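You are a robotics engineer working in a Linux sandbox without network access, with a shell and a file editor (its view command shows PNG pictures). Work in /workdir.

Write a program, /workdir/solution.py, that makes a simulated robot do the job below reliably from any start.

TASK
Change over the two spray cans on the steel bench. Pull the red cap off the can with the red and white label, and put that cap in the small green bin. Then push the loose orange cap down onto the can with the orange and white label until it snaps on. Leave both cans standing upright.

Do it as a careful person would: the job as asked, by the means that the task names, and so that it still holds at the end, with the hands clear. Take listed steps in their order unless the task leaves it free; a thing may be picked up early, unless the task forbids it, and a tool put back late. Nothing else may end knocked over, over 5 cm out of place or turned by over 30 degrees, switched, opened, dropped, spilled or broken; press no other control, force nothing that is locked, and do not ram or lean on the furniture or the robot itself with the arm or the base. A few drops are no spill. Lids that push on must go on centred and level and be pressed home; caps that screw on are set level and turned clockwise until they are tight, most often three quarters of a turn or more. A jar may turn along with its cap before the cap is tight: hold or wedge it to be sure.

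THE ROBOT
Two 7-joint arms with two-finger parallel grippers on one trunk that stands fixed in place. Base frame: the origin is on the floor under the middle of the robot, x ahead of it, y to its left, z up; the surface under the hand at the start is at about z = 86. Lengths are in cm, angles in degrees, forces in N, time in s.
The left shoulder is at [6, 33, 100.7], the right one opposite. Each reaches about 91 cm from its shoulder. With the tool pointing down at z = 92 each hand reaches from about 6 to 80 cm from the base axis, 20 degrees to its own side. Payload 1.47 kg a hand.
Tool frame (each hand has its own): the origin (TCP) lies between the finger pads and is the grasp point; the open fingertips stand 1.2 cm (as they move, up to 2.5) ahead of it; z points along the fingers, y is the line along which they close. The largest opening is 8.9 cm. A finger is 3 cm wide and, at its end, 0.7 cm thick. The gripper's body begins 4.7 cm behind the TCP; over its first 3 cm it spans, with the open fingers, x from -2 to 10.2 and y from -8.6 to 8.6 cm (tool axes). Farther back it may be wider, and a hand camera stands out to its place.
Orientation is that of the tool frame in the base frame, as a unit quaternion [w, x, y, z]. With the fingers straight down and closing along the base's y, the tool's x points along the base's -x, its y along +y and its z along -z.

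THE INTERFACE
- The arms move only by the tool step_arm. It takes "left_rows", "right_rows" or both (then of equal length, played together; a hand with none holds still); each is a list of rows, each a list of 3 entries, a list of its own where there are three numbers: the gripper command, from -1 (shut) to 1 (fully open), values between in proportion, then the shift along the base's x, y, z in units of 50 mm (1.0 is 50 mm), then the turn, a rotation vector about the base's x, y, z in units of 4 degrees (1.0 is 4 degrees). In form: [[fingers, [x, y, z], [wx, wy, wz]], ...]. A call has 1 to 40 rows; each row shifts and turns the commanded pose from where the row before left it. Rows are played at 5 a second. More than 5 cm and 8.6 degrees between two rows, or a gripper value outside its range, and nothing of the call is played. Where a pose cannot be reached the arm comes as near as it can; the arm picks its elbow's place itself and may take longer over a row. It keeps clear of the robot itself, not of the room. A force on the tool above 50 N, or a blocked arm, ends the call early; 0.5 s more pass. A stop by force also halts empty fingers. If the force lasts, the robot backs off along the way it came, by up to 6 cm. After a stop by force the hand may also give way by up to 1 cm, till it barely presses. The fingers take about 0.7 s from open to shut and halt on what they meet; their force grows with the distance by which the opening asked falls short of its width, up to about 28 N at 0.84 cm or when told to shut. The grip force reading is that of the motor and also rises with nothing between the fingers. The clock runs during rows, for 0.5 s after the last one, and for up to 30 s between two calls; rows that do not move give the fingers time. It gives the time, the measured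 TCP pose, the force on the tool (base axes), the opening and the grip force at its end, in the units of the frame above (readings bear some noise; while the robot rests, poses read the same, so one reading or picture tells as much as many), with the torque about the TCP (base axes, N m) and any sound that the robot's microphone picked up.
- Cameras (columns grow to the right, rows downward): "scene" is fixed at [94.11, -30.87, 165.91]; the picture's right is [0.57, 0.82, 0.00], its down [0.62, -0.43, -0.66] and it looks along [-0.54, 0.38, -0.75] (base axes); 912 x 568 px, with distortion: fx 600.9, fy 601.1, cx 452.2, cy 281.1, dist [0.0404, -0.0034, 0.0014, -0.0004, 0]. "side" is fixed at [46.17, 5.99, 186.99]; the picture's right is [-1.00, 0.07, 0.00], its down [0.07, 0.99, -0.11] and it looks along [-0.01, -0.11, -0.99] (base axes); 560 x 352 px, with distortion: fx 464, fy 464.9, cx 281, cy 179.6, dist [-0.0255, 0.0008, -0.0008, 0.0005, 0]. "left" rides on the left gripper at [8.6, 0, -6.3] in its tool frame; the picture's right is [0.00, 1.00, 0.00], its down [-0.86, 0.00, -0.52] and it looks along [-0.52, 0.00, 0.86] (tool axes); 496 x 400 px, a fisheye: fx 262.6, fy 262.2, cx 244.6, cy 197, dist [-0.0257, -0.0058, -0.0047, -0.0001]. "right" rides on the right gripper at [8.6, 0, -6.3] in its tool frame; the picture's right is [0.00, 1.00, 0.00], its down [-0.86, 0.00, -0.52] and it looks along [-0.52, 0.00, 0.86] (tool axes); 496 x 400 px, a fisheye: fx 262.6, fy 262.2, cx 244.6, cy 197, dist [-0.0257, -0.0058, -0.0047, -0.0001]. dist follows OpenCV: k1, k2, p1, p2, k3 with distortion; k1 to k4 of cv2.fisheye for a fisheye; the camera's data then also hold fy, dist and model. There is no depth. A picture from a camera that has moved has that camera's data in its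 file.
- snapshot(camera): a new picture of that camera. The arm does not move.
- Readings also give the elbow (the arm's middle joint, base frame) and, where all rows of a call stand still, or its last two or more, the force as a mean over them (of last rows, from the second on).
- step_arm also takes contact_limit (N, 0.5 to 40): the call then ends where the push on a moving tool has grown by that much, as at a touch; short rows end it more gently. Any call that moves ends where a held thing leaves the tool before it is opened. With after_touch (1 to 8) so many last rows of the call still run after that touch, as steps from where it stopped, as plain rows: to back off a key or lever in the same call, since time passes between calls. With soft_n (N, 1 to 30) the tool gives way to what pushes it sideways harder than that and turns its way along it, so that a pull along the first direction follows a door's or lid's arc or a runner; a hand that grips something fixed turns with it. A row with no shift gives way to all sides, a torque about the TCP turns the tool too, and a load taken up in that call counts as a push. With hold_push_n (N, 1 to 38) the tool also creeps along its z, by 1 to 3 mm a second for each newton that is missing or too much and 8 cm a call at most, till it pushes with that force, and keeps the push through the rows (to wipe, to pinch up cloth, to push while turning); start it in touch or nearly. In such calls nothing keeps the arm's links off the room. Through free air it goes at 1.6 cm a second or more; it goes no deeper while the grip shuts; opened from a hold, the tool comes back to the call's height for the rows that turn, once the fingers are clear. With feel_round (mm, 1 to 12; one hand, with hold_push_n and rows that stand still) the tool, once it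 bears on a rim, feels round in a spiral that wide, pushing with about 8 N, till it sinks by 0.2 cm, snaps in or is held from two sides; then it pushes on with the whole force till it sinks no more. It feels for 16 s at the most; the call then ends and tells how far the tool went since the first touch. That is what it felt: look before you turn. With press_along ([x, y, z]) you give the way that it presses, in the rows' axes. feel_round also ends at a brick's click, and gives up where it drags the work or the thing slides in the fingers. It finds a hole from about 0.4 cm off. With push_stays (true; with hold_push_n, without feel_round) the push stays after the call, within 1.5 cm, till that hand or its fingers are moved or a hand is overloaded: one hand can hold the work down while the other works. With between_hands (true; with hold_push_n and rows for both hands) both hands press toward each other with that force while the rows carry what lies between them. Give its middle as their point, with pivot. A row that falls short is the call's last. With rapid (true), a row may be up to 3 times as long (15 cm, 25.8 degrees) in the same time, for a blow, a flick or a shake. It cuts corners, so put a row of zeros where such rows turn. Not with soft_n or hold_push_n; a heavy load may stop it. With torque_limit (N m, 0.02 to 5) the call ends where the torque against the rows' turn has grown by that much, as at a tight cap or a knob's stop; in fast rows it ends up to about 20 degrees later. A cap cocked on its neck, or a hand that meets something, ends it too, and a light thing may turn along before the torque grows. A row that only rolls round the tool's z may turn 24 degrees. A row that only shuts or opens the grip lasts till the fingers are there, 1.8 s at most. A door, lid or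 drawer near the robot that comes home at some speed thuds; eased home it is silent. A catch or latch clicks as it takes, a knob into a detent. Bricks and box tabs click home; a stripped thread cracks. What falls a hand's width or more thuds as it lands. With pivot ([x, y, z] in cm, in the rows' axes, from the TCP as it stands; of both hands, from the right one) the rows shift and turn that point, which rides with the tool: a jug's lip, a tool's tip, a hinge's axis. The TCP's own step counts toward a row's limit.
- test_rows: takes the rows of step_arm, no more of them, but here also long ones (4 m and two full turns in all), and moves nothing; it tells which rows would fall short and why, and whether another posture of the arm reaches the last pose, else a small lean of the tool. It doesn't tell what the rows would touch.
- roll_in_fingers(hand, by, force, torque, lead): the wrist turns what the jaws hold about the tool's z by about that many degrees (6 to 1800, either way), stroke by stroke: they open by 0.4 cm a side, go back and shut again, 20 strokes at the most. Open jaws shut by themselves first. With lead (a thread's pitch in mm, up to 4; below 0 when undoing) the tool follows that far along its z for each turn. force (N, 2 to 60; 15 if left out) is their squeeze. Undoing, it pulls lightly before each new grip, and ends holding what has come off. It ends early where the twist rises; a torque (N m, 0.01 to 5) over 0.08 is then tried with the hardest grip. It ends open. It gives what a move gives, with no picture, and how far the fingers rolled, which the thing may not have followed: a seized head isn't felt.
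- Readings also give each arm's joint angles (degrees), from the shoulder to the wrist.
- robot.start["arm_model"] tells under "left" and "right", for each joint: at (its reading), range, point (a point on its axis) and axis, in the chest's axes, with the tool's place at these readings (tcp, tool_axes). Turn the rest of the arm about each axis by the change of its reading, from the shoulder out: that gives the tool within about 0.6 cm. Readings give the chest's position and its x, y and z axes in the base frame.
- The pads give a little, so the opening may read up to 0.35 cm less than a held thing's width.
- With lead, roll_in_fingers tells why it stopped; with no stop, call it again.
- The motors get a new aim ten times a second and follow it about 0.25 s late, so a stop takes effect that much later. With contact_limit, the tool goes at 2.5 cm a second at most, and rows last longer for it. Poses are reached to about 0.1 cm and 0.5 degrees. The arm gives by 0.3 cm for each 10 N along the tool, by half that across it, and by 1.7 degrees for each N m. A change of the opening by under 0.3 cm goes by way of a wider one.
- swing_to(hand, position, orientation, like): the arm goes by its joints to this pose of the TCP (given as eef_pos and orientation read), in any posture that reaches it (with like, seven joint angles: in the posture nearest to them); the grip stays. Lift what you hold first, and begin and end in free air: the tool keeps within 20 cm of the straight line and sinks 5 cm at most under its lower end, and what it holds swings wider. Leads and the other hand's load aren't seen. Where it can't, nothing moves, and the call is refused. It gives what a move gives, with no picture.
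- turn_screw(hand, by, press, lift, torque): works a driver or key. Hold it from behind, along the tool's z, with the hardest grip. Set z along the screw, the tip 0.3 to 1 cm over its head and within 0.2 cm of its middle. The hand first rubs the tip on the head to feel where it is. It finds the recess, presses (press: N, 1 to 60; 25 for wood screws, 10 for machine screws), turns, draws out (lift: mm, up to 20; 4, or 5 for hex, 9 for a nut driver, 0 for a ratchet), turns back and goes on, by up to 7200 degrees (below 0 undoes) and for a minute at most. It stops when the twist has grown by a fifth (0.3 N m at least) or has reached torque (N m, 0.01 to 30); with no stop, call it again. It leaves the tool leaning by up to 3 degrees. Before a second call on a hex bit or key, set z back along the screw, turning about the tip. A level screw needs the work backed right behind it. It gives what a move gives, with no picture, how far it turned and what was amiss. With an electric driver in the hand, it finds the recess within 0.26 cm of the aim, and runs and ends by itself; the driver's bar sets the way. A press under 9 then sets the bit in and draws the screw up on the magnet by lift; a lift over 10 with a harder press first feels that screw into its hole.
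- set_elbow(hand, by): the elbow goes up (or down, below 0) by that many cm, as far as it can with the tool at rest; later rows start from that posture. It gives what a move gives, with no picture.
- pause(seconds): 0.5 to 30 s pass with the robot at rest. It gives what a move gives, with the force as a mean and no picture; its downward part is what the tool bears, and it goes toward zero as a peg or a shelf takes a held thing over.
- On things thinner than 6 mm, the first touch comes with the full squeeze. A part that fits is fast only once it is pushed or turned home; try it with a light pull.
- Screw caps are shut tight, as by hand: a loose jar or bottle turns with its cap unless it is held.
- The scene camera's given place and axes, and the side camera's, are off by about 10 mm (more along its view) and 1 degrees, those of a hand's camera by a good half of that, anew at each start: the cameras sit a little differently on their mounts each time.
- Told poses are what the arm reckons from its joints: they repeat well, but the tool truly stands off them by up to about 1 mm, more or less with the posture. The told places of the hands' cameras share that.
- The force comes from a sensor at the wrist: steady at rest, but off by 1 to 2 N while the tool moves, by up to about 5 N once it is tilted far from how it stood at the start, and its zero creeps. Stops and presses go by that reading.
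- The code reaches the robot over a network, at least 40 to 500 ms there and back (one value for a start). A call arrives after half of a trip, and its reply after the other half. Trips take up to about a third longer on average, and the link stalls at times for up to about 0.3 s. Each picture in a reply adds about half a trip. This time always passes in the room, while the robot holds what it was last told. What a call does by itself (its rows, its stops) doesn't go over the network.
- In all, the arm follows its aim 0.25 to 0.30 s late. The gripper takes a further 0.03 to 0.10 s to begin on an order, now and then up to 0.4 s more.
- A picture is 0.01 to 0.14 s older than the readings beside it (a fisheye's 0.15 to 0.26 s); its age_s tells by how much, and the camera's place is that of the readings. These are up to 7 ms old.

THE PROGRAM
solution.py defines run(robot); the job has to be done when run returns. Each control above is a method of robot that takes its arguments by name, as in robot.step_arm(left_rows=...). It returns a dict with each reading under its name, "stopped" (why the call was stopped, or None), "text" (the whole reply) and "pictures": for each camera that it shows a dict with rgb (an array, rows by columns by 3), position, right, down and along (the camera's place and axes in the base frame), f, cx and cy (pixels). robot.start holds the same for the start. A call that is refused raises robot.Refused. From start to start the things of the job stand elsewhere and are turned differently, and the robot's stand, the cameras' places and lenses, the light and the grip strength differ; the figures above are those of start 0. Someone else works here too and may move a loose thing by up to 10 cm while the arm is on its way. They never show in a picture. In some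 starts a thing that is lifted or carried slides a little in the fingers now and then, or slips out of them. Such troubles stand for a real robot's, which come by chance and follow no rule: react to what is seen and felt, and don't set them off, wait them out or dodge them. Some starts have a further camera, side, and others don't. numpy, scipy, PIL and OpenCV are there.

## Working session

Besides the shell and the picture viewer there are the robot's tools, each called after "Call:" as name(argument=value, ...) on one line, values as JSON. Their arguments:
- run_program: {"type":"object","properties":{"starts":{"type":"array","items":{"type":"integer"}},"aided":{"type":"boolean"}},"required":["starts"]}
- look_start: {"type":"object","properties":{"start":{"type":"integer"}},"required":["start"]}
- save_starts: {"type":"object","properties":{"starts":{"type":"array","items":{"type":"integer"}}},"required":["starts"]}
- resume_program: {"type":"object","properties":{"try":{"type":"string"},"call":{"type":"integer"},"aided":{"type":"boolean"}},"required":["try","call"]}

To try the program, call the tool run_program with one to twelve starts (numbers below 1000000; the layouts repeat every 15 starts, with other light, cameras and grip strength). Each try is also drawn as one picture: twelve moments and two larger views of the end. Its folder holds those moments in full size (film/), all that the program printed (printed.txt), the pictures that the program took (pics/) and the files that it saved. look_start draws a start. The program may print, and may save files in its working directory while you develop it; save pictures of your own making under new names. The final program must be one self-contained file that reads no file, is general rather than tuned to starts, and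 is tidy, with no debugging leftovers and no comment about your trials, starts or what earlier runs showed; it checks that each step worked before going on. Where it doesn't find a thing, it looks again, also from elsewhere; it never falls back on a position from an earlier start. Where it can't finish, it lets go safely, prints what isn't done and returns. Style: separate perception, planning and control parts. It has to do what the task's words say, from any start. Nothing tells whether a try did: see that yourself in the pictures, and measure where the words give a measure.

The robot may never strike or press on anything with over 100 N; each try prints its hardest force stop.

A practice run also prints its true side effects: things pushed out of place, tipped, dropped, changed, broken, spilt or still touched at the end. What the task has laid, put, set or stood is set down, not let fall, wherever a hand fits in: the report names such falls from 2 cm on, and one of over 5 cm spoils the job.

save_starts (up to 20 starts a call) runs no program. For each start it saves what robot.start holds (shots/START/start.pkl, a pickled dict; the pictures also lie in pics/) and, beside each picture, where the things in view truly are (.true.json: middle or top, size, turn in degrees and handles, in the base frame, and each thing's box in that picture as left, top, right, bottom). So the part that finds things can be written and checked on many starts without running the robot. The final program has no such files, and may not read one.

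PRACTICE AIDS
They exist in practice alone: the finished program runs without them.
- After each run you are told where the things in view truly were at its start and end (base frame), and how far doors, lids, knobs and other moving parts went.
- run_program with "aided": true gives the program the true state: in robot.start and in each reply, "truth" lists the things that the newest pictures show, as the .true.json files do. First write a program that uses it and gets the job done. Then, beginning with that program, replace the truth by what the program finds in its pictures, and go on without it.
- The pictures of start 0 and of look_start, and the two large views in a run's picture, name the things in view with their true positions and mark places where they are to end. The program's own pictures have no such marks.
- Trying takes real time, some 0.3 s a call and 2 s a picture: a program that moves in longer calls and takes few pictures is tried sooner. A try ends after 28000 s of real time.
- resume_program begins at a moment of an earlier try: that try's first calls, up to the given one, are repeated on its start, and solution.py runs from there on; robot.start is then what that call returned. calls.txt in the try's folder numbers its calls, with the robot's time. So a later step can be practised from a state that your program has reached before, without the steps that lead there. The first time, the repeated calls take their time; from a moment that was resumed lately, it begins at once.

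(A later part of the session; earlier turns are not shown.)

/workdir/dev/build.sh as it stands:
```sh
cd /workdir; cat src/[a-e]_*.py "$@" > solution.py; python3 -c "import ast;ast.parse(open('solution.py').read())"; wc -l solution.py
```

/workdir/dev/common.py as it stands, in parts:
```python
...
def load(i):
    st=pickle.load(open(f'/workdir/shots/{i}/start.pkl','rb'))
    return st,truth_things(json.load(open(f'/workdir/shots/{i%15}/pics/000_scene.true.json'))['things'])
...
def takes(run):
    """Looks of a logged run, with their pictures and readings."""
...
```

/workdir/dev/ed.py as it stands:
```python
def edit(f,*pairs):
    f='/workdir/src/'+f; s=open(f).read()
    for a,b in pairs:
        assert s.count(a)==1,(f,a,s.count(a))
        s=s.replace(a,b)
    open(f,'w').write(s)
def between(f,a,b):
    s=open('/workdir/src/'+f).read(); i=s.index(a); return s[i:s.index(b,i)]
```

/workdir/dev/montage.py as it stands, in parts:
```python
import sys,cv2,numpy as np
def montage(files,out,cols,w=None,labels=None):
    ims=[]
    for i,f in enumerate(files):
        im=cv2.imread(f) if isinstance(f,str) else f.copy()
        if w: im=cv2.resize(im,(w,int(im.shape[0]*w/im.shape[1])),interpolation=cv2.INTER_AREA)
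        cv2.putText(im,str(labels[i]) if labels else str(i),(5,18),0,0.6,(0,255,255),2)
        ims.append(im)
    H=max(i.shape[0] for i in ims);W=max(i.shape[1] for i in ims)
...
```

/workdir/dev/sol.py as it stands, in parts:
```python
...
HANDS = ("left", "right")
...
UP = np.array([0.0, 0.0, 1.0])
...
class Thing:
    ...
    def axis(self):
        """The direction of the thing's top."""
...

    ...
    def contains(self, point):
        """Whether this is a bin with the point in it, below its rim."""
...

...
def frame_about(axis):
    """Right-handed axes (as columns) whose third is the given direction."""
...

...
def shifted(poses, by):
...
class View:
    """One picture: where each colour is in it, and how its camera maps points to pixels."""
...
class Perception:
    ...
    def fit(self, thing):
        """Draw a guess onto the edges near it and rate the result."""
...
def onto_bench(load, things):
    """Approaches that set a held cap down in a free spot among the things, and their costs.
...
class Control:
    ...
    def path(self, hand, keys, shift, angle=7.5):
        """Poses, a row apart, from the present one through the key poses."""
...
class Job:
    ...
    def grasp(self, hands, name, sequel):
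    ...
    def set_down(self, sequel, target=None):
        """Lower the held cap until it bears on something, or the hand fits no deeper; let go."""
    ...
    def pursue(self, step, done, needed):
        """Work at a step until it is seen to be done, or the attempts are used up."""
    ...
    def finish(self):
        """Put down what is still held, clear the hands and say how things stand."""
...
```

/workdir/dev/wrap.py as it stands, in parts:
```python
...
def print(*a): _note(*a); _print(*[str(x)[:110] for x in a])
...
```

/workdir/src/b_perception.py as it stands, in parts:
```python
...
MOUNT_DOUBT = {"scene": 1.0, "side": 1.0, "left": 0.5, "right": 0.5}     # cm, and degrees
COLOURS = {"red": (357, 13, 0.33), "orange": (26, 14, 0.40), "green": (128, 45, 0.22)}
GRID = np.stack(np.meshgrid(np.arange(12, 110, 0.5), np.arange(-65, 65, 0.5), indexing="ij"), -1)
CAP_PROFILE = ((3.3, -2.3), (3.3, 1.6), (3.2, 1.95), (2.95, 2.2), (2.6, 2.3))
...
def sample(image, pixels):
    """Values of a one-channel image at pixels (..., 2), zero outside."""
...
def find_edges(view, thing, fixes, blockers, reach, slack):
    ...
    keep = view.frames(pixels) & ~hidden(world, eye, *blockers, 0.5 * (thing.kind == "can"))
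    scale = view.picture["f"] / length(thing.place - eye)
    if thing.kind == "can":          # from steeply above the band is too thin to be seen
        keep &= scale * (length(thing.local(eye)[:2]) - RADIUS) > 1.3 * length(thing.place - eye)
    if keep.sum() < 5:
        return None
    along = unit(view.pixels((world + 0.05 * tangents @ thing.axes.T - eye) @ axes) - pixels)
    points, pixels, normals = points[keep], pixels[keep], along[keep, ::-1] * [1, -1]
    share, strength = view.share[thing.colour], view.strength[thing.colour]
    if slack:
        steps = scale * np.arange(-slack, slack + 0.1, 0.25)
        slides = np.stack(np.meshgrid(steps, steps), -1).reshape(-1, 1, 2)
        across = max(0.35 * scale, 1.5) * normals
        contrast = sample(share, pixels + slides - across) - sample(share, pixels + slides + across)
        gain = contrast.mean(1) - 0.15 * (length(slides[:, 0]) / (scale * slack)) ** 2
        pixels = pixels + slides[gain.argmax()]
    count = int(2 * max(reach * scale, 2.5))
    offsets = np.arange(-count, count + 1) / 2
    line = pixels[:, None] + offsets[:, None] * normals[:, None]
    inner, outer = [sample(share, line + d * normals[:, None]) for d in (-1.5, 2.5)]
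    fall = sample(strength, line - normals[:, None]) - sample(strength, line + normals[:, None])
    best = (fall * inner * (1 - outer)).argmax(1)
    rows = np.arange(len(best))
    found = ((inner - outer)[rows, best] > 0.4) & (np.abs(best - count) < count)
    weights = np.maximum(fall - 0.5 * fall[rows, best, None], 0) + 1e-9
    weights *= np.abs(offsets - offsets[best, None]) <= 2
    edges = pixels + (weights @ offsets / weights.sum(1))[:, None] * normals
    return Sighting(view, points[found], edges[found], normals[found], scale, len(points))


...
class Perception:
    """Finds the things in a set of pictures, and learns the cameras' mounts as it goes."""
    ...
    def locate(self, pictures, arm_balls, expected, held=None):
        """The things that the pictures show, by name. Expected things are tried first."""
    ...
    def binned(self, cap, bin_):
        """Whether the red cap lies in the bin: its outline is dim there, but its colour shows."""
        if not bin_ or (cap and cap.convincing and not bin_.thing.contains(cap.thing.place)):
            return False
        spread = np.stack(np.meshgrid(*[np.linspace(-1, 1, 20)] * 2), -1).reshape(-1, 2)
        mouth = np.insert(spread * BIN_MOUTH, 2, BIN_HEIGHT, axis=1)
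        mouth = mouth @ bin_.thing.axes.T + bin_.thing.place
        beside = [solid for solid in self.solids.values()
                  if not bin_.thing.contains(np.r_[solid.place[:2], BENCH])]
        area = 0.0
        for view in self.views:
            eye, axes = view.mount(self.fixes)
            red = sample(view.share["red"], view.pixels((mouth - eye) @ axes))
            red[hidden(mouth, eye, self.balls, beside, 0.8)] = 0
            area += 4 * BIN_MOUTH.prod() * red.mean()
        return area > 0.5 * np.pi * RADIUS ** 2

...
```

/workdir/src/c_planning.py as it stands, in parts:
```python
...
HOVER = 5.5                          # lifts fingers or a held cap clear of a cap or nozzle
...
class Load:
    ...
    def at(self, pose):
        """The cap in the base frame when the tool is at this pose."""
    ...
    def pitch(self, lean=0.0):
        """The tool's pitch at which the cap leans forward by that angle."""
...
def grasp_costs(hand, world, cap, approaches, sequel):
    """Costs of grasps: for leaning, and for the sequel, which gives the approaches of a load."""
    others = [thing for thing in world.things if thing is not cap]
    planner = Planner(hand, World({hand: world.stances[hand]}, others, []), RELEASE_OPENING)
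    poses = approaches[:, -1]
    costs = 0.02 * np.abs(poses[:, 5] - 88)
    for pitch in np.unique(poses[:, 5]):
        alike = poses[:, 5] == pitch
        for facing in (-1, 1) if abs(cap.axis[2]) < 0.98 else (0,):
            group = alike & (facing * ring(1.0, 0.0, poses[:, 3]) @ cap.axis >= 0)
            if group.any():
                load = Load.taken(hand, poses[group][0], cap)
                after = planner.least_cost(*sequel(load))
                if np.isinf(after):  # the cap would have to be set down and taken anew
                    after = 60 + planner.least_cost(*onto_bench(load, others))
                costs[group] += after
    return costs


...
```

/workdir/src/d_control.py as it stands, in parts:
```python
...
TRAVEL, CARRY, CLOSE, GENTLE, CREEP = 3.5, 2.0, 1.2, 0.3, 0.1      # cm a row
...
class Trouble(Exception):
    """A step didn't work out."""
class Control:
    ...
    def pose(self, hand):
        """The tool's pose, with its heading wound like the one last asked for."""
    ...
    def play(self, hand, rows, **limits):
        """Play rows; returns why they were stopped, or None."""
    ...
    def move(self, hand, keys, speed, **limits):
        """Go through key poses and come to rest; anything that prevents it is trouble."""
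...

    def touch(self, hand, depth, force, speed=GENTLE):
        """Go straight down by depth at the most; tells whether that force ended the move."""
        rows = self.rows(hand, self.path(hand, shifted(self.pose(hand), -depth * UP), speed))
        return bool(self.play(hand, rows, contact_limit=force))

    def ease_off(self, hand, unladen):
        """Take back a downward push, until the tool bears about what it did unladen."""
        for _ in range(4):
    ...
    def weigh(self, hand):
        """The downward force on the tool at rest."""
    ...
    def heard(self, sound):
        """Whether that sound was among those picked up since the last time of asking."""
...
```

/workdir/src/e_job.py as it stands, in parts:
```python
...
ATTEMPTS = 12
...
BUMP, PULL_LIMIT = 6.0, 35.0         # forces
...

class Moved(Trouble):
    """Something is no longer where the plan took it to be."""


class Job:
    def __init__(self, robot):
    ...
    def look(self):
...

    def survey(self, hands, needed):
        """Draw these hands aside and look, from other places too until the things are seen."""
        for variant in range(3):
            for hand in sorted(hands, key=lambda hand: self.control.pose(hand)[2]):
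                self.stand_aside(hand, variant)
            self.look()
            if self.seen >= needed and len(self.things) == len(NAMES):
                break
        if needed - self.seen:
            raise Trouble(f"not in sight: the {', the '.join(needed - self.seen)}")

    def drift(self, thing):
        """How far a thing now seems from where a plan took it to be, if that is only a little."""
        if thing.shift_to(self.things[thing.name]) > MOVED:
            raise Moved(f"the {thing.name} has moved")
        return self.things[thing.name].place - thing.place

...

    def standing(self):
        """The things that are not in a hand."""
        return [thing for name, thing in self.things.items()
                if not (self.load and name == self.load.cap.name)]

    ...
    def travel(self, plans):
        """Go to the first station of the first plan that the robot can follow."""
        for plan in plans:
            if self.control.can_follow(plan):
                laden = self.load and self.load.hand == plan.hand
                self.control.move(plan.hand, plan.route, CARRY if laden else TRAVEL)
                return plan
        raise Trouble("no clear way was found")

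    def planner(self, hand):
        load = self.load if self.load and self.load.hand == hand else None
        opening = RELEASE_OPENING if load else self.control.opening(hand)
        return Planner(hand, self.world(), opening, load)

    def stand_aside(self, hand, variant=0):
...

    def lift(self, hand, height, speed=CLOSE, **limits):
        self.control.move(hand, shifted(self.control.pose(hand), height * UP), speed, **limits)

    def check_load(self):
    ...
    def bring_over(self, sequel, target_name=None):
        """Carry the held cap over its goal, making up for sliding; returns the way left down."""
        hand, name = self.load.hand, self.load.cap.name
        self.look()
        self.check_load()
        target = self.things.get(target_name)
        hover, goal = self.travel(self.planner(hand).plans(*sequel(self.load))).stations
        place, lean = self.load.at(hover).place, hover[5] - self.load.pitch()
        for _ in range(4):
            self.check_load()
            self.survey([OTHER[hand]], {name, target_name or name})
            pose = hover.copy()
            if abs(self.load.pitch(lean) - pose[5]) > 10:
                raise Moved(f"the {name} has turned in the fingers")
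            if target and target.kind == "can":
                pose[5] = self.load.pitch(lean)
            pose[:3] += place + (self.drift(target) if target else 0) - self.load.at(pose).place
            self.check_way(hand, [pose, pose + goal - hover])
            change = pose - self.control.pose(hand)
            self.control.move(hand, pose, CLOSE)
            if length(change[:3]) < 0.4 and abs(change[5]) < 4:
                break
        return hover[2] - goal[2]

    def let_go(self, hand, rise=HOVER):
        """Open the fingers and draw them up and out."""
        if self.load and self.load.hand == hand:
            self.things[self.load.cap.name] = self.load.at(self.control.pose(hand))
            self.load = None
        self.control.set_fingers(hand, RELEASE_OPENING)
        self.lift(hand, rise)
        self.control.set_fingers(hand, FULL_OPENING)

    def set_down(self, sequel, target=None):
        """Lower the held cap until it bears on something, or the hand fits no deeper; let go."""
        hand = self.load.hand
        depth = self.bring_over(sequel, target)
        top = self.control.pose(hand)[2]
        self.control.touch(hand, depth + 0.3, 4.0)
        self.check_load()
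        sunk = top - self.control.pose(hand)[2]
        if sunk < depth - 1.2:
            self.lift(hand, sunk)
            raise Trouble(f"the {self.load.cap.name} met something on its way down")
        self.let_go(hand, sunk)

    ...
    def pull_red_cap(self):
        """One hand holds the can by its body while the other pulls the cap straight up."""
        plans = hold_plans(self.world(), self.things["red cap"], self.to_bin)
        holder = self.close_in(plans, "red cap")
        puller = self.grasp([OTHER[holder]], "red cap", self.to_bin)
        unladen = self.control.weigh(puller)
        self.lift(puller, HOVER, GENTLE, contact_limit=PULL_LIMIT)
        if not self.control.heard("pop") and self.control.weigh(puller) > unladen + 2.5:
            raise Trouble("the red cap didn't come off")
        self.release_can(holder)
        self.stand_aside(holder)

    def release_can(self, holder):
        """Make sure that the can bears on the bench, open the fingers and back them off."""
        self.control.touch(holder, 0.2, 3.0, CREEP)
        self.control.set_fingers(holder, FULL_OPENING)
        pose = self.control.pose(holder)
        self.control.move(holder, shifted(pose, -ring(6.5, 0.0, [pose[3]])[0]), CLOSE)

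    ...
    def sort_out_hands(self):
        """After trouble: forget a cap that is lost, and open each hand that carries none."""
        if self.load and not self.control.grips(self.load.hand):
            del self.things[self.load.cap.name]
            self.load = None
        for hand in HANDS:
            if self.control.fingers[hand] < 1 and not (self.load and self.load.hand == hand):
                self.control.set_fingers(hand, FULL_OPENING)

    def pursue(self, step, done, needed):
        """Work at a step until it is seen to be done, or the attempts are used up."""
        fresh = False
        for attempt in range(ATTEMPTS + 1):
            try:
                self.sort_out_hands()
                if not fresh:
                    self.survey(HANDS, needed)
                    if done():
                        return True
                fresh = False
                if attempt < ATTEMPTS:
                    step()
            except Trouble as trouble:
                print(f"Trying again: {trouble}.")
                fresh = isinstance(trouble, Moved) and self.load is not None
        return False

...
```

```bash
cd /workdir && python3 - <<'EOF'
import sys; sys.path.insert(0,'dev')
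from ed import *
edit('b_perception.py',
('''COLOURS = {"red": (357, 13, 0.33), "orange": (26, 14, 0.40), "green": (128, 45, 0.22)}
''','''# Hue, its spread and the least saturation. Next to the green bin the red cap's rim turns brown.
COLOURS = {"red": (357, 13, 0.33), "red or brown": (16, 32, 0.33), "orange": (26, 14, 0.40),
           "green": (128, 45, 0.22)}
'''),
('''    share, strength = view.share[thing.colour], view.strength[thing.colour]
    if slack:
''','''    share = view.share[thing.colour]
    if slack:
'''),
('''    count = int(2 * max(reach * scale, 2.5))
''','''    filled = thing.kind != "cap" or sample(share, pixels - 1.5 * scale * normals).mean() > 0.4
    colour = "red or brown" if thing.name == "red cap" else thing.colour
    share, strength = view.share[colour], view.strength[colour]
    count = int(2 * max(reach * scale, 2.5))
'''),
('''& (np.abs(best - count) < count)
''','''& (np.abs(best - count) < count) & filled
'''),
('''        if not bin_ or (cap and cap.convincing and not bin_.thing.contains(cap.thing.place)):
''','''        if not bin_ or (cap and cap.convincing):
'''),
('''"""Whether the red cap lies in the bin: its outline is dim there, but its colour shows."""''',
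 '''"""Whether the red cap lies in the bin, too dim for an outline, with its colour showing."""'''))
EOF
cd dev; cat p1.py; python3 v4.py 012_start2013 "orange cap" 19 21 | grep -v '^  '; python3 v4.py 012_start2215 "red cap" 10 14 34 38 | grep -v '^  '
```

```text
from common import *
for i in map(int,sys.argv[1:]):
    st,T=load(i); P=S.Perception(); t0=time.time()
    balls=np.vstack([s.balls() for s in stances(st).values()])
    th=P.locate(st['pictures'],balls,{}); dt=time.time()-t0
    o=''
    for n in T:
        if n in th: m=P.fit(th[n]); o+=f' | {n[0]+n[-3:]} {err(th[n],T[n])} {m.support:.1f} {m.quality:.2f}'
        else: o+=f' | {n} MISSING'
    print(i,len(P.views),f'{dt:.1f}s',o)
montage(draw(P,th),'m1.png',2)
19 [66.  12.  88.3] [0. 0. 1.] False 0.0 0.0
21 [67.37  8.58 89.46] [-0.92 -0.09  0.39] False 0.0 0.0
10 [89.    5.08 95.69] [-0.04  0.03  1.  ] False 2.275 0.9479166666666666
14 [88.27  6.11 95.78] [-0.05  0.05  1.  ] False 1.775 0.8352941176470589
34 [88.08  5.22 95.75] [ 0.02 -0.08  1.  ] False 2.275 0.91
38 [87.96  6.03 95.69] [ 0.07 -0.08  0.99] False 2.275 0.9680851063829787
```

View /workdir/dev/v.png

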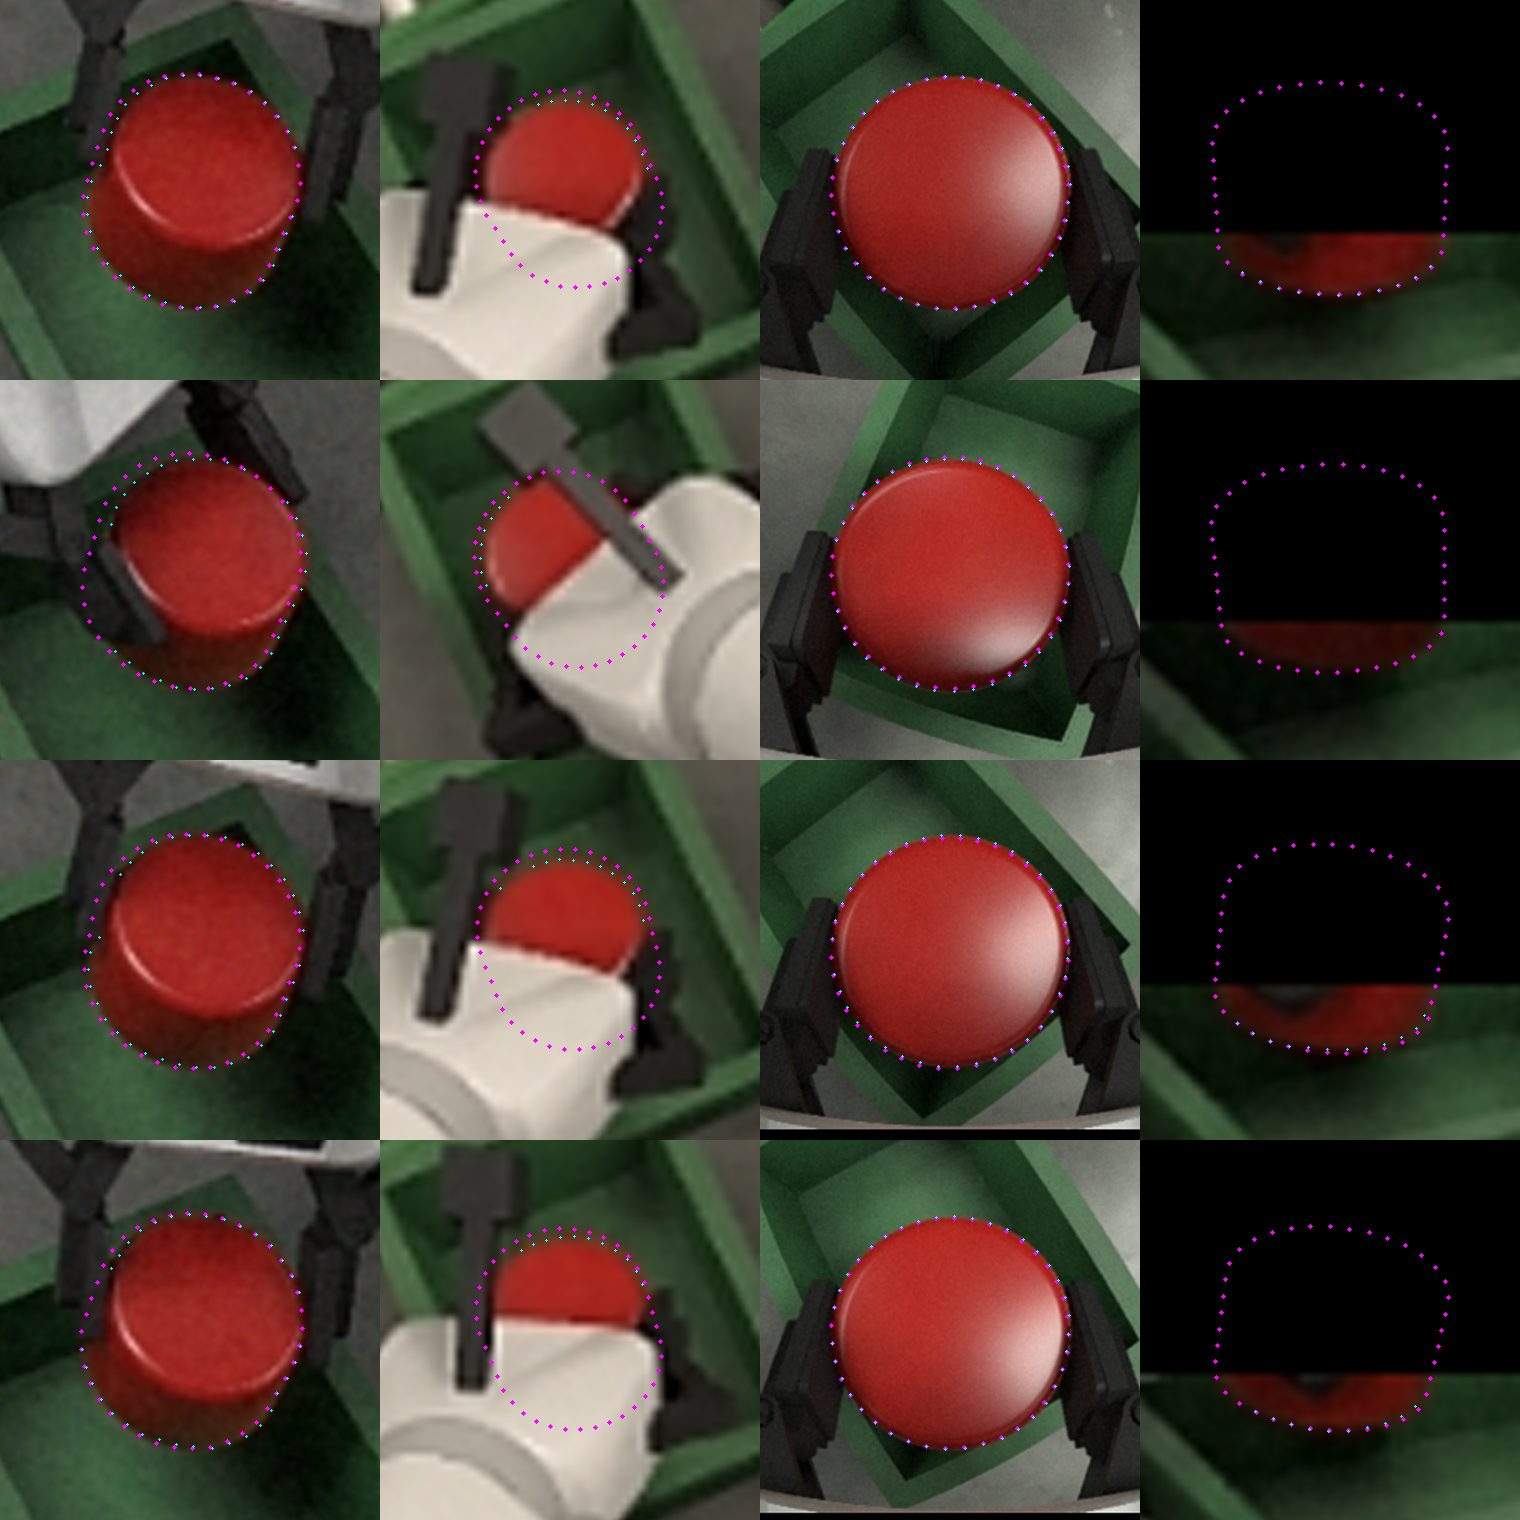

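```bash
cd /workdir && python3 - <<'EOF'
import sys; sys.path.insert(0,'dev')
from ed import *
edit('b_perception.py',
('''# Hue, its spread and the least saturation. Next to the green bin the red cap's rim turns brown.
COLOURS = {"red": (357, 13, 0.33), "red or brown": (16, 32, 0.33), "orange": (26, 14, 0.40),
           "green": (128, 45, 0.22)}
''','''COLOURS = {"red": (357, 13, 0.33), "orange": (26, 14, 0.40),     # hue, spread, least saturation
           "warm": (16, 32, 0.33), "green": (128, 45, 0.22)}
'''),
('''    filled = thing.kind != "cap" or sample(share, pixels - 1.5 * scale * normals).mean() > 0.4
    colour = "red or brown" if thing.name == "red cap" else thing.colour
''','''    # Next to the green bin the red cap's rim turns brown, so a cap's colour is told farther in.
    within = pixels - 1.5 * scale * normals
    filled = (thing.kind != "cap"
              or sample(share, within).sum() >= 0.5 * sample(view.share["warm"], within).sum())
    colour = "warm" if thing.name == "red cap" else thing.colour
'''))
edit('d_control.py',
('''    def touch(self, hand, depth, force, speed=GENTLE):
        """Go straight down by depth at the most; tells whether that force ended the move."""
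        rows = self.rows(hand, self.path(hand, shifted(self.pose(hand), -depth * UP), speed))
        return bool(self.play(hand, rows, contact_limit=force))
''','''    def touch(self, hand, depth, force, speed=GENTLE):
        """Go straight down by depth, or until that force is met; returns how far it went."""
        top = self.pose(hand)
        rows = self.rows(hand, self.path(hand, shifted(top, -depth * UP), speed))
        self.play(hand, rows, contact_limit=force)
        return top[2] - self.pose(hand)[2]
'''))
edit('c_planning.py',('after = 60 + planner','after = 150 + planner'))
edit('e_job.py',
(between('e_job.py','    def survey(','            self.look()\n            if self.seen >='),
'''    def survey(self, hands, needed):
        """Draw these hands aside and look, from other places too until the things are seen."""
        for variant in range(3):
            for hand in sorted(hands, key=lambda hand: self.control.pose(hand)[2]):
                if variant or not self.load_of(hand):
                    self.stand_aside(hand, variant)
'''),
('''    def standing(self):''','''    def load_of(self, hand):
        return self.load if self.load and self.load.hand == hand else None

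    def load_place(self):
        return self.load.at(self.control.pose(self.load.hand)).place

    def standing(self):'''),
('''                laden = self.load and self.load.hand == plan.hand
                self.control.move(plan.hand, plan.route, CARRY if laden else TRAVEL)
''','''                speed = CARRY if self.load_of(plan.hand) else TRAVEL
                self.control.move(plan.hand, plan.route, speed)
'''),
('''        load = self.load if self.load and self.load.hand == hand else None
        opening''','''        load = self.load_of(hand)
        opening'''),
('''            if abs(self.load.pitch(lean) - pose[5]) > 10:
''','''            if abs(self.load.pitch(lean) - pose[5]) > 20:
'''),
('''        if self.load and self.load.hand == hand:
            self.things''','''        if self.load_of(hand):
            self.things'''),
(between('e_job.py','        top = self.control.pose(hand)[2]\n','        self.let_go(hand, sunk)'),
'''        rest = self.load_place()[2] - depth
        sunk = self.control.touch(hand, depth + 0.3, 4.0)
        self.check_load()
        if sunk < depth - 1.2:       # the cap has slid down in the fingers, or is held up
            self.look()
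        if self.load_place()[2] > rest + 1.2:
            self.lift(hand, sunk)
            raise Trouble(f"the {self.load.cap.name} met something on its way down")
'''),
(between('e_job.py','        self.lift(puller, HOVER, GENTLE','    def release_can'),
'''        risen = -self.control.touch(puller, -HOVER, PULL_LIMIT)
        off = self.control.heard("pop") or (risen > HOVER - 1
                                            and self.control.weigh(puller) < unladen + 2.5)
        if not off:
            self.control.touch(puller, risen, 4.0)
            self.let_go(puller)
        self.release_can(holder)
        self.stand_aside(holder)
        if not off:
            raise Trouble("the red cap didn't come off")

'''),
('self.control.touch(holder, 0.2, 3.0, CREEP)','self.control.touch(holder, 2.0, 3.0, CREEP)'),
('''    def lift(self, hand, height, speed=CLOSE, **limits):
        self.control.move(hand, shifted(self.control.pose(hand), height * UP), speed, **limits)
''','''    def lift(self, hand, height, speed=CLOSE):
        self.control.move(hand, shifted(self.control.pose(hand), height * UP), speed)
'''),
('''            if self.control.fingers[hand] < 1 and not (self.load and self.load.hand == hand):''',
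 '''            if self.control.fingers[hand] < 1 and not self.load_of(hand):'''),
(between('e_job.py','        fresh = False\n        for attempt','        return False\n'),
'''        for attempt in range(ATTEMPTS + 1):
            try:
                self.sort_out_hands()
                self.survey(HANDS, needed)
                if done():
                    return True
                if attempt < ATTEMPTS:
                    step()
            except Trouble as trouble:
                print(f"Trying again: {trouble}.")
'''),
('''class Moved(Trouble):
    """Something is no longer where the plan took it to be."""


''',''))
s=open('src/e_job.py').read().replace('raise Moved(','raise Trouble('); open('src/e_job.py','w').write(s)
EOF
cd dev; cat > regress.py <<'EOF'
from common import *
for run in sys.argv[1:]:
    tk=takes(run); P=S.Perception(); o=''; t0=time.time()
    for k,t in enumerate(tk[:30]):
        f=P.locate(t['pictures'],t['balls'],t['expected'],t['held']); g=t['found']
        for n in S.NAMES:
            s=n[0]+n[-3:]
            if (n in f)!=(n in g): o+=f' {k}{s}'+('+' if n in f else '-')
            elif n in f:
                d=np.linalg.norm(f[n].place-g[n].place); a=np.degrees(np.arccos(np.clip(f[n].axis@g[n].axis,-1,1)))
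                inbin=n=='red cap' and 'green bin' in f and f['green bin'].contains(f[n].place) and f['green bin'].contains(g[n].place)
                if (d>0.35 or a>4) and not inbin: o+=f' {k}{s}:{d:.1f}/{a:.0f}'
    print(run,f'{time.time()-t0:.0f}s',o,flush=True)
EOF
python3 regress.py $(cd ../runs; ls -d 010_*) > /tmp/r1.txt & python3 regress.py $(cd ../runs; ls -d 012_*) > /tmp/r2.txt; wait; cat /tmp/r1.txt /tmp/r2.txt
```

```text
010_start1001 7s 
010_start1002 7s 
010_start1003 7s 
010_start1004 6s  8rcan+
010_start1005 6s  4ocap:0.3/180
010_start1006 7s 
010_start1007 8s  17rcan+
010_start1008 6s 
010_start1009 8s  18rcan+
010_start1010 8s  10rcap:0.1/7
010_start1011 10s  2rcan+
010_start1012 12s  7rcap:28.8/0 14rcap:28.7/0 21rcap:28.5/0 28rcap:28.4/0
012_start2013 14s  19ocap- 20ocap- 21ocap- 22ocap- 23ocap- 25rcap:10.9/1
012_start2114 7s 
012_start2215 9s  10rcap:0.2/13 11rcap:0.2/12 14rcap:0.2/14 15rcap:0.2/10
012_start2316 7s 
012_start2417 7s 
012_start2518 8s 
012_start2619 7s  10rcap:0.1/4
012_start2720 7s 
012_start2821 6s 
012_start2922 7s 
012_start3023 7s  13rcap:0.2/4
012_start3124 7s 
```

```bash
cd /workdir/dev; grep -E 'LOOK[345] ' ../runs/010_start1005/detail.txt | cut -c1-140; cat > flip.py <<'EOF'
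from common import *
from dataclasses import replace
for run in sys.argv[1:]:
    tk=takes(run); o=''
    for k,t in enumerate(tk[:28]):
        c=t['found'].get('orange cap')
        if c is None or k in (2,3,5,6,7,8,9,10): continue
        P=S.Perception(); P.fixes,P.doubt=t['before']; P.views=[S.View(a,p) for a,p in t['pictures'].items()]; P.balls=t['balls']; P.solids=dict(t['found'])
        a=P.fit(c); b=P.fit(replace(c,axes=S.frame_about(-c.axis)))
        o+=f' {k}{"v" if c.axis[2]<0 else "^"}{"" if c.upright else "f"}:{a.quality*100:.0f}/{b.quality*100:.0f}'
    print(run[-4:],o,flush=True)
EOF
python3 flip.py 010_start1005 010_start1011 010_start1001 010_start1002 012_start2518
```

```text
   LOOK3 0.2s | rcap [ 49.   12.  101.3] | ocap [42.  -0.  88.3] | gbin [70.   8.3] | rcan [49.  12.1] | ocan [ 59.1 -14.7]
   LOOK4 0.2s | rcap [ 49.   12.  101.3] | ocap [42.   0.1 88.3] | gbin [70.   8.3] | rcan [49.  12.1] | ocan [ 59.1 -14.7]
   LOOK5 0.2s | rcap [ 49.   12.1 101.3] | ocap [42.   0.  88.3] | gbin [70.   8.3] | rcan [49. 12.] | ocan [ 59.1 -14.7]
1005  0^:96/96 1^:96/93 4^:53/100 11^:96/76 12^:96/76 13^:95/57 14^:95/50 15^:98/54 16^f:95/87 17^f:97/72 18^f:99/95
1011  0^:98/94 1^:95/95 4^:98/63 11^:95/83 12^:95/76 13^:90/68 14^:96/70 15^:100/56 16^f:94/93 17v:87/78 18v:93/90 19v:90/81 20v:89/71 21vf:86/73 22^:99/83 23^:90/51 24^:94/49 25^:88/46 26^f:98/98 27^f:98/95
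1001  0^:99/99 1^:94/93 4^:94/80 11^:100/81 12^:96/88 13^:96/86 14^:91/68 15^:98/69 16^:95/64 17^f:90/89 18^:97/90 19^:92/71 20^:89/65 21^:99/68 22^f:83/84 23^f:89/89 24^f:89/90 25^f:100/99
1002  0^:100/99 1^:99/97 4^:96/78 11^:97/84 12^:97/84 13^:98/72 14^:97/62 15^:90/51 16^f:94/85 17^:96/84 18^:98/69 19^:97/64 20^:88/51 21^f:93/84 22^f:94/86 23^f:97/97
2518  0^:100/96 1^:97/97 4^:99/81 11^:97/87 12^:97/79 13^:95/56 14^:98/59 15^:87/30 16^f:94/94 17^:98/79 18^:92/50 19^:90/41 20^:88/31 21^f:85/87 22^f:100/100 23^f:98/98 24^f:98/98 25^f:99/98
```

```bash
cd /workdir/dev; python3 v4.py 010_start1005 "orange cap" 4 | cut -c1-150; cp v.png v_a.png;  python3 v4.py 010_start1011 "orange cap" 17 18 | cut -c1-150; python3 -c "
import cv2,numpy as np
cv2.imwrite('v.png',np.vstack([cv2.imread('v_a.png'),cv2.imread('v.png')]))"
```

```text
4 [42.22 -0.14 88.3 ] [-0.  0. -1.] True 0.6 1.0
   0 7 7 [-1.1 -1.  -1.  -1.4 -1.  -1.  -1.3]
   1 17 17 [-0.   0.1  0.1  0.2  0.3  1.1  0.9  0.9  0.9  0.9  0.5  0.2 -0.2 -0.3 -0.2 -0.  -0. ]
17 [45.41 19.38 88.3 ] [-0. -0. -1.] True 2.575 0.8583333333333333
   1 40 40 [ 0.6  0.6  0.6  0.7  0.6  0.5  0.3  0.2  0.  -0.1 -0.3 -0.5 -0.6 -0.7 -0.5 -0.3 -0.2 -0.3 -0.2 -0.  -0.  -0.1 -0.  -0.2 -0.3 -0.2 -0.2 -0.
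  0.7]
   2 40 38 [0.9 0.8 1.4 1.3 0.6 0.5 1.  1.3 1.3 1.3 1.1 0.9 0.8 0.7 0.9 1.1 0.9 1.2 1.3 1.3 1.8 1.8 1.9 1.9 2.  1.9 1.6 1.1 1.5 0.9 0.9 0.9 0.7 1.1 1.
   3 40 40 [ 1.   1.1  1.   1.   0.9  1.   1.   0.9  1.   1.1  1.   1.   0.9  0.7  0.4  0.6  0.7  0.8  0.9  0.8  0.8  0.6  0.4  0.2  0.   0.  -0.1  0.
  0.7]
18 [45.41 19.22 88.3 ] [-0. -0. -1.] True 2.85 0.9193548387096774
   0 34 34 [ 0.9  0.2 -0.1 -0.5 -1.5 -1.5 -1.2 -0.6  0.1  0.1 -0.4 -0.7 -1.1 -0.3  0.   0.2  0.5  0.9  1.3  1.8  1.8  1.8  1.9  2.   2.1  2.   2.   1.
   1 10 10 [-0.9 -1.  -1.  -1.1 -1.1 -1.  -0.5 -0.5 -0.6 -0.9]
   2 40 40 [ 1.   1.5  2.2  2.5  3.3  2.4  2.6  3.3  3.2  3.4  3.2  3.   3.2  2.7  2.2  1.7  1.1  0.5  1.6  1.8  1.8  2.   0.9 -0.2 -0.4 -0.6 -0.6 -1.
  0.4]
   3 40 40 [1.1 1.1 0.9 0.9 0.7 0.8 0.7 0.7 0.7 0.7 0.6 0.6 0.5 0.3 0.3 0.2 0.4 0.5 0.5 0.6 0.7 0.7 0.5 0.5 0.2 0.3 0.3 0.5 0.5 0.4 0.7 1.  1.2 1.3 1.
```

View /workdir/dev/v.png

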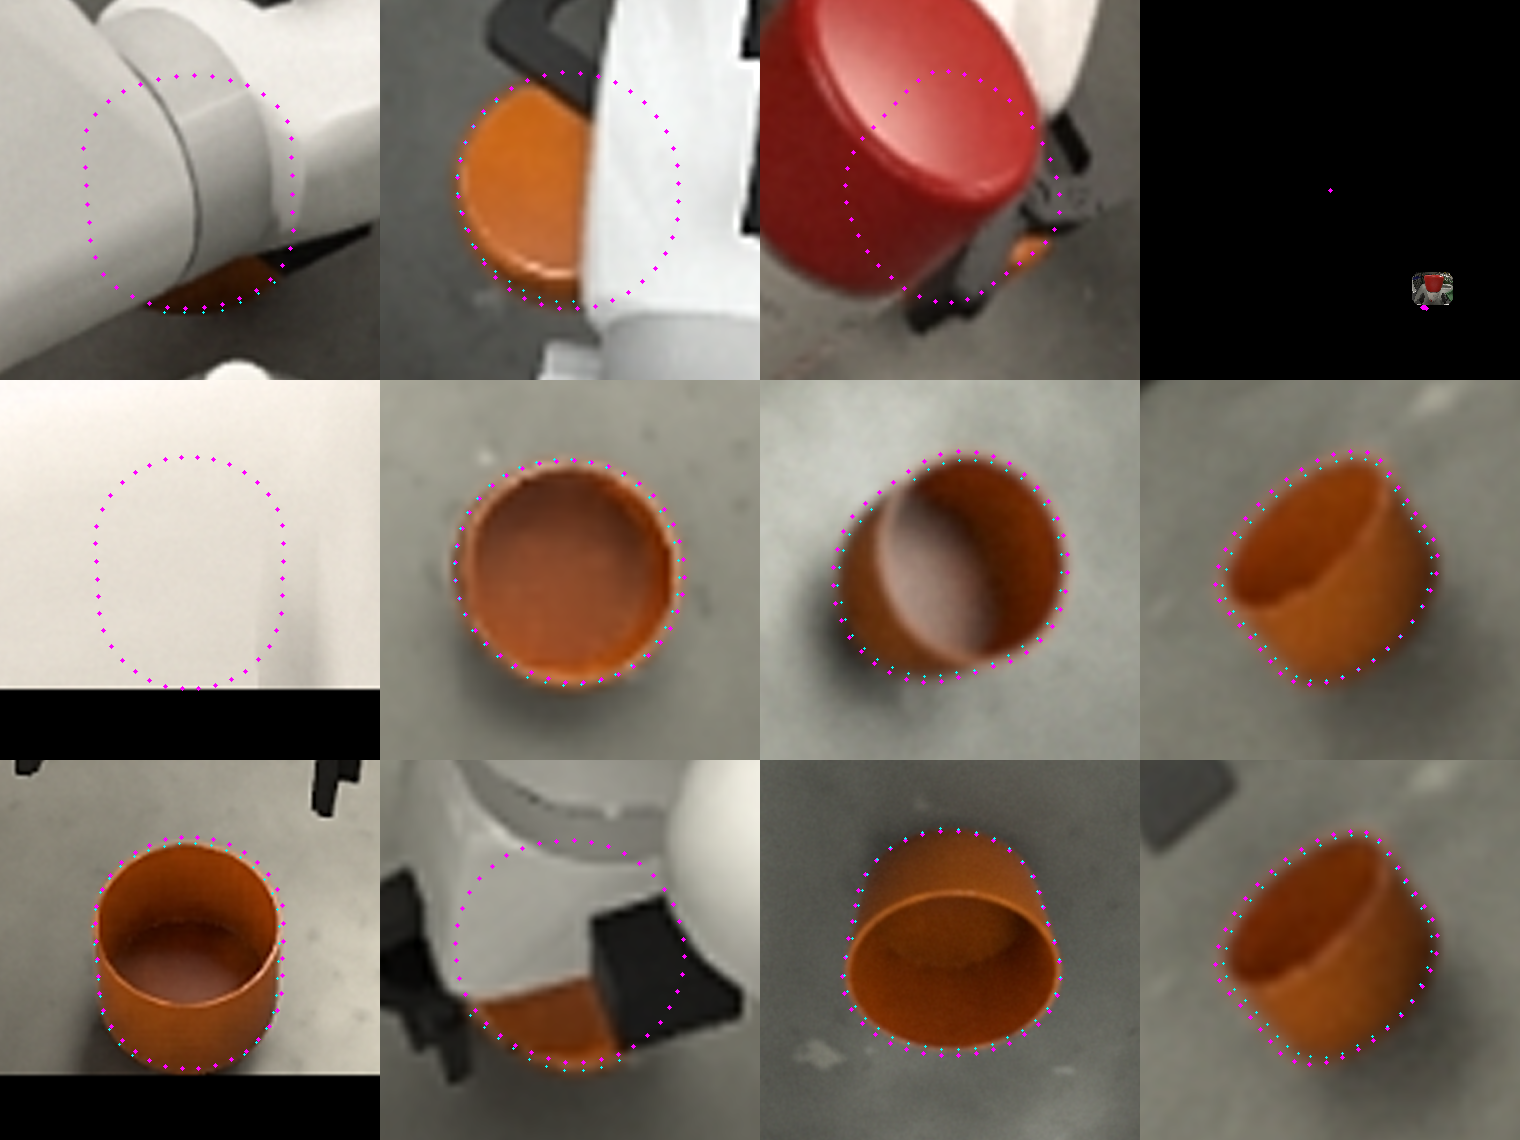

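```bash
cd /workdir; cat > dev/scen_flip.py <<'EOF'


# ---- development scenario: the robot itself upturns the orange cap, then has to recover ----
def run(robot):
    job = Job(robot)
    def lay(leans):
        def sequel(load):
            a, c = onto_bench(load, job.standing())
            n = len(a) // 6
            c = np.repeat([0.0 if l in leans else np.inf for l in (0, 90, 270, 105, 255, 180)], n)
            return a, c
        job.survey(HANDS, {"orange cap"})
        job.lift(job.grasp(HANDS, "orange cap", sequel), 2 * HOVER)
        job.set_down(sequel)
    try:
        lay((90, 270))
        print("SCENE side")
        lay((180,))
        print("SCENE down")
    except Trouble as t:
        print("SCENE trouble", t)
        job.sort_out_hands()
    if not job.load:
        job.things.pop("orange cap", None)
    job.pursue(job.cap_orange_can, job.orange_done, {"orange cap", "orange can"})
    job.finish()
EOF
bash dev/build.sh dev/scen_flip.py dev/wrap.py
```

```text
1578 solution.py
```

Call:
run_program(starts=[1,3,12], aided=true)

```text
start 1: the program ran to its end; ended at 131 s after 108 calls; force stops 0; side effects: none; picture: runs/013_start1/film.png
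truly, at the start (base frame, cm): penetrating oil can middle [52.4, 13.8, 94.1], turned 105.0 degrees; lid middle [52.4, 13.8, 101.3], turned 105.0 degrees; small green bin middle [69.7, 9.0, 89.0], turned 105.0 degrees; brake cleaner can middle [50.5, -10.3, 94.1], turned 130.0 degrees; lid middle [37.0, 0.0, 88.3], turned -90.0 degrees
truly, at the end (base frame, cm): penetrating oil can middle [52.4, 13.8, 94.1], turned 105.0 degrees; lid middle [52.4, 13.8, 101.3], turned 105.0 degrees; small green bin middle [69.7, 9.0, 89.0], turned 105.0 degrees; brake cleaner can middle [50.5, -10.3, 94.1], turned 130.0 degrees; steel cross member middle [60.0, -36.5, 87.9], turned -89.0 degrees; steel cross member middle [61.0, 31.0, 87.9], turned -2.0 degrees; lid middle [50.5, -10.3, 101.3], turned -69.0 degrees; part sensor plunger middle [69.2, -60.0, 90.5], slid to -0.0 (shut 0.0, open 0.6); red jig clamp arm middle [76.1, -64.5, 99.4], turned to 88.0 degrees (shut -3.0, open 91.0); steel cross member middle [82.0, -37.0, 87.9], turned -92.0 degrees
truly, parts that move: part sensor plunger slides from 0 (shut) to 6 (open) mm: -0 at the start, -0 to -0 on the way, -0 at the end; red jig clamp arm turns from -3 (shut) to 91 (open) degrees: 88 at the start, 88 to 88 on the way, 88 at the end
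SCENE side
SCENE trouble no clear way was found
Not done: the red cap is not in the bin.

start 3: the program ran to its end; ended at 466 s after 402 calls; force stops 0; side effects: degreaser/cap on the floor; picture: runs/013_start3/film.png
truly, at the start (base frame, cm): penetrating oil can middle [45.7, 17.0, 94.1], turned -90.0 degrees; lid middle [45.7, 17.0, 101.3], turned -90.0 degrees; small green bin middle [67.4, 8.6, 89.0], turned 139.0 degrees; brake cleaner can middle [45.7, -5.0, 94.1], turned -90.0 degrees; lid middle [42.0, 5.0, 88.3], turned -90.0 degrees
truly, at the end (base frame, cm): penetrating oil can middle [45.7, 17.0, 94.1], turned -90.0 degrees; lid middle [45.7, 17.0, 101.3], turned -90.0 degrees; small green bin middle [67.4, 8.6, 89.0], turned 139.0 degrees; brake cleaner can middle [45.7, -5.0, 94.1], turned -90.0 degrees; steel cross member middle [65.0, -31.5, 87.9], turned -88.0 degrees; steel cross member middle [65.7, 36.0, 87.9], turned -2.0 degrees
truly, parts that move: part sensor plunger slides from 0 (shut) to 6 (open) mm: -0 at the start, -0 to -0 on the way, -0 at the end; red jig clamp arm turns from -3 (shut) to 91 (open) degrees: 88 at the start, 88 to 88 on the way, 88 at the end
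SCENE side
SCENE trouble not in sight: the orange cap
Trying again: not in sight: the orange cap.
Trying again: not in sight: the orange cap.
Trying again: not in sight: the orange cap.
Trying again: not in sight: the orange cap.
Trying again: not in sight: the orange cap.
Trying again: not in sight: the orange cap.
Trying again: not in sight: the orange cap.
Trying again: not in sight: the orange cap.
Trying again: not in sight: the orange cap.
Trying again: not in sight: the orange cap.
Trying again: not in sight: the orange cap.
Trying again: not in sight: the orange cap.
Trying again: not in sight: the orange cap.
Not done: the red cap is not in the bin; the orange cap is not snapped on.

start 12: the program ran to its end; ended at 470 s after 386 calls; force stops 0; side effects: none; picture: runs/013_start12/film.png
truly, at the start (base frame, cm): penetrating oil can middle [56.0, 10.1, 94.1], turned -80.0 degrees; lid middle [56.0, 10.1, 101.3], turned -80.0 degrees; small green bin middle [68.2, -12.2, 89.0], turned 129.0 degrees; brake cleaner can middle [45.8, -9.9, 94.1], turned 64.0 degrees; lid middle [32.0, -10.0, 88.3], turned -90.0 degrees
truly, at the end (base frame, cm): 
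truly, parts that move: part sensor plunger slides from 0 (shut) to 6 (open) mm: -0 at the start, -0 to -0 on the way, -0 at the end; red jig clamp arm turns from -3 (shut) to 91 (open) degrees: 88 at the start, 88 to 88 on the way, 88 at the end
SCENE side
SCENE down
Trying again: the orange cap didn't go over the can.
Trying again: the orange cap didn't go over the can.
Trying again: the orange cap didn't go over the can.
Trying again: the orange cap didn't go over the can.
Trying again: the orange cap didn't go over the can.
Trying again: the orange cap didn't go over the can.
Trying again: the orange cap didn't go over the can.
Trying again: the orange cap didn't go over the can.
Trying again: the orange cap didn't go over the can.
Trying again: the orange cap didn't go over the can.
Trying again: the orange cap didn't go over the can.
Trying again: the orange cap didn't go over the can.
Not done: the red cap is not in the bin; the orange cap is not snapped on.
```

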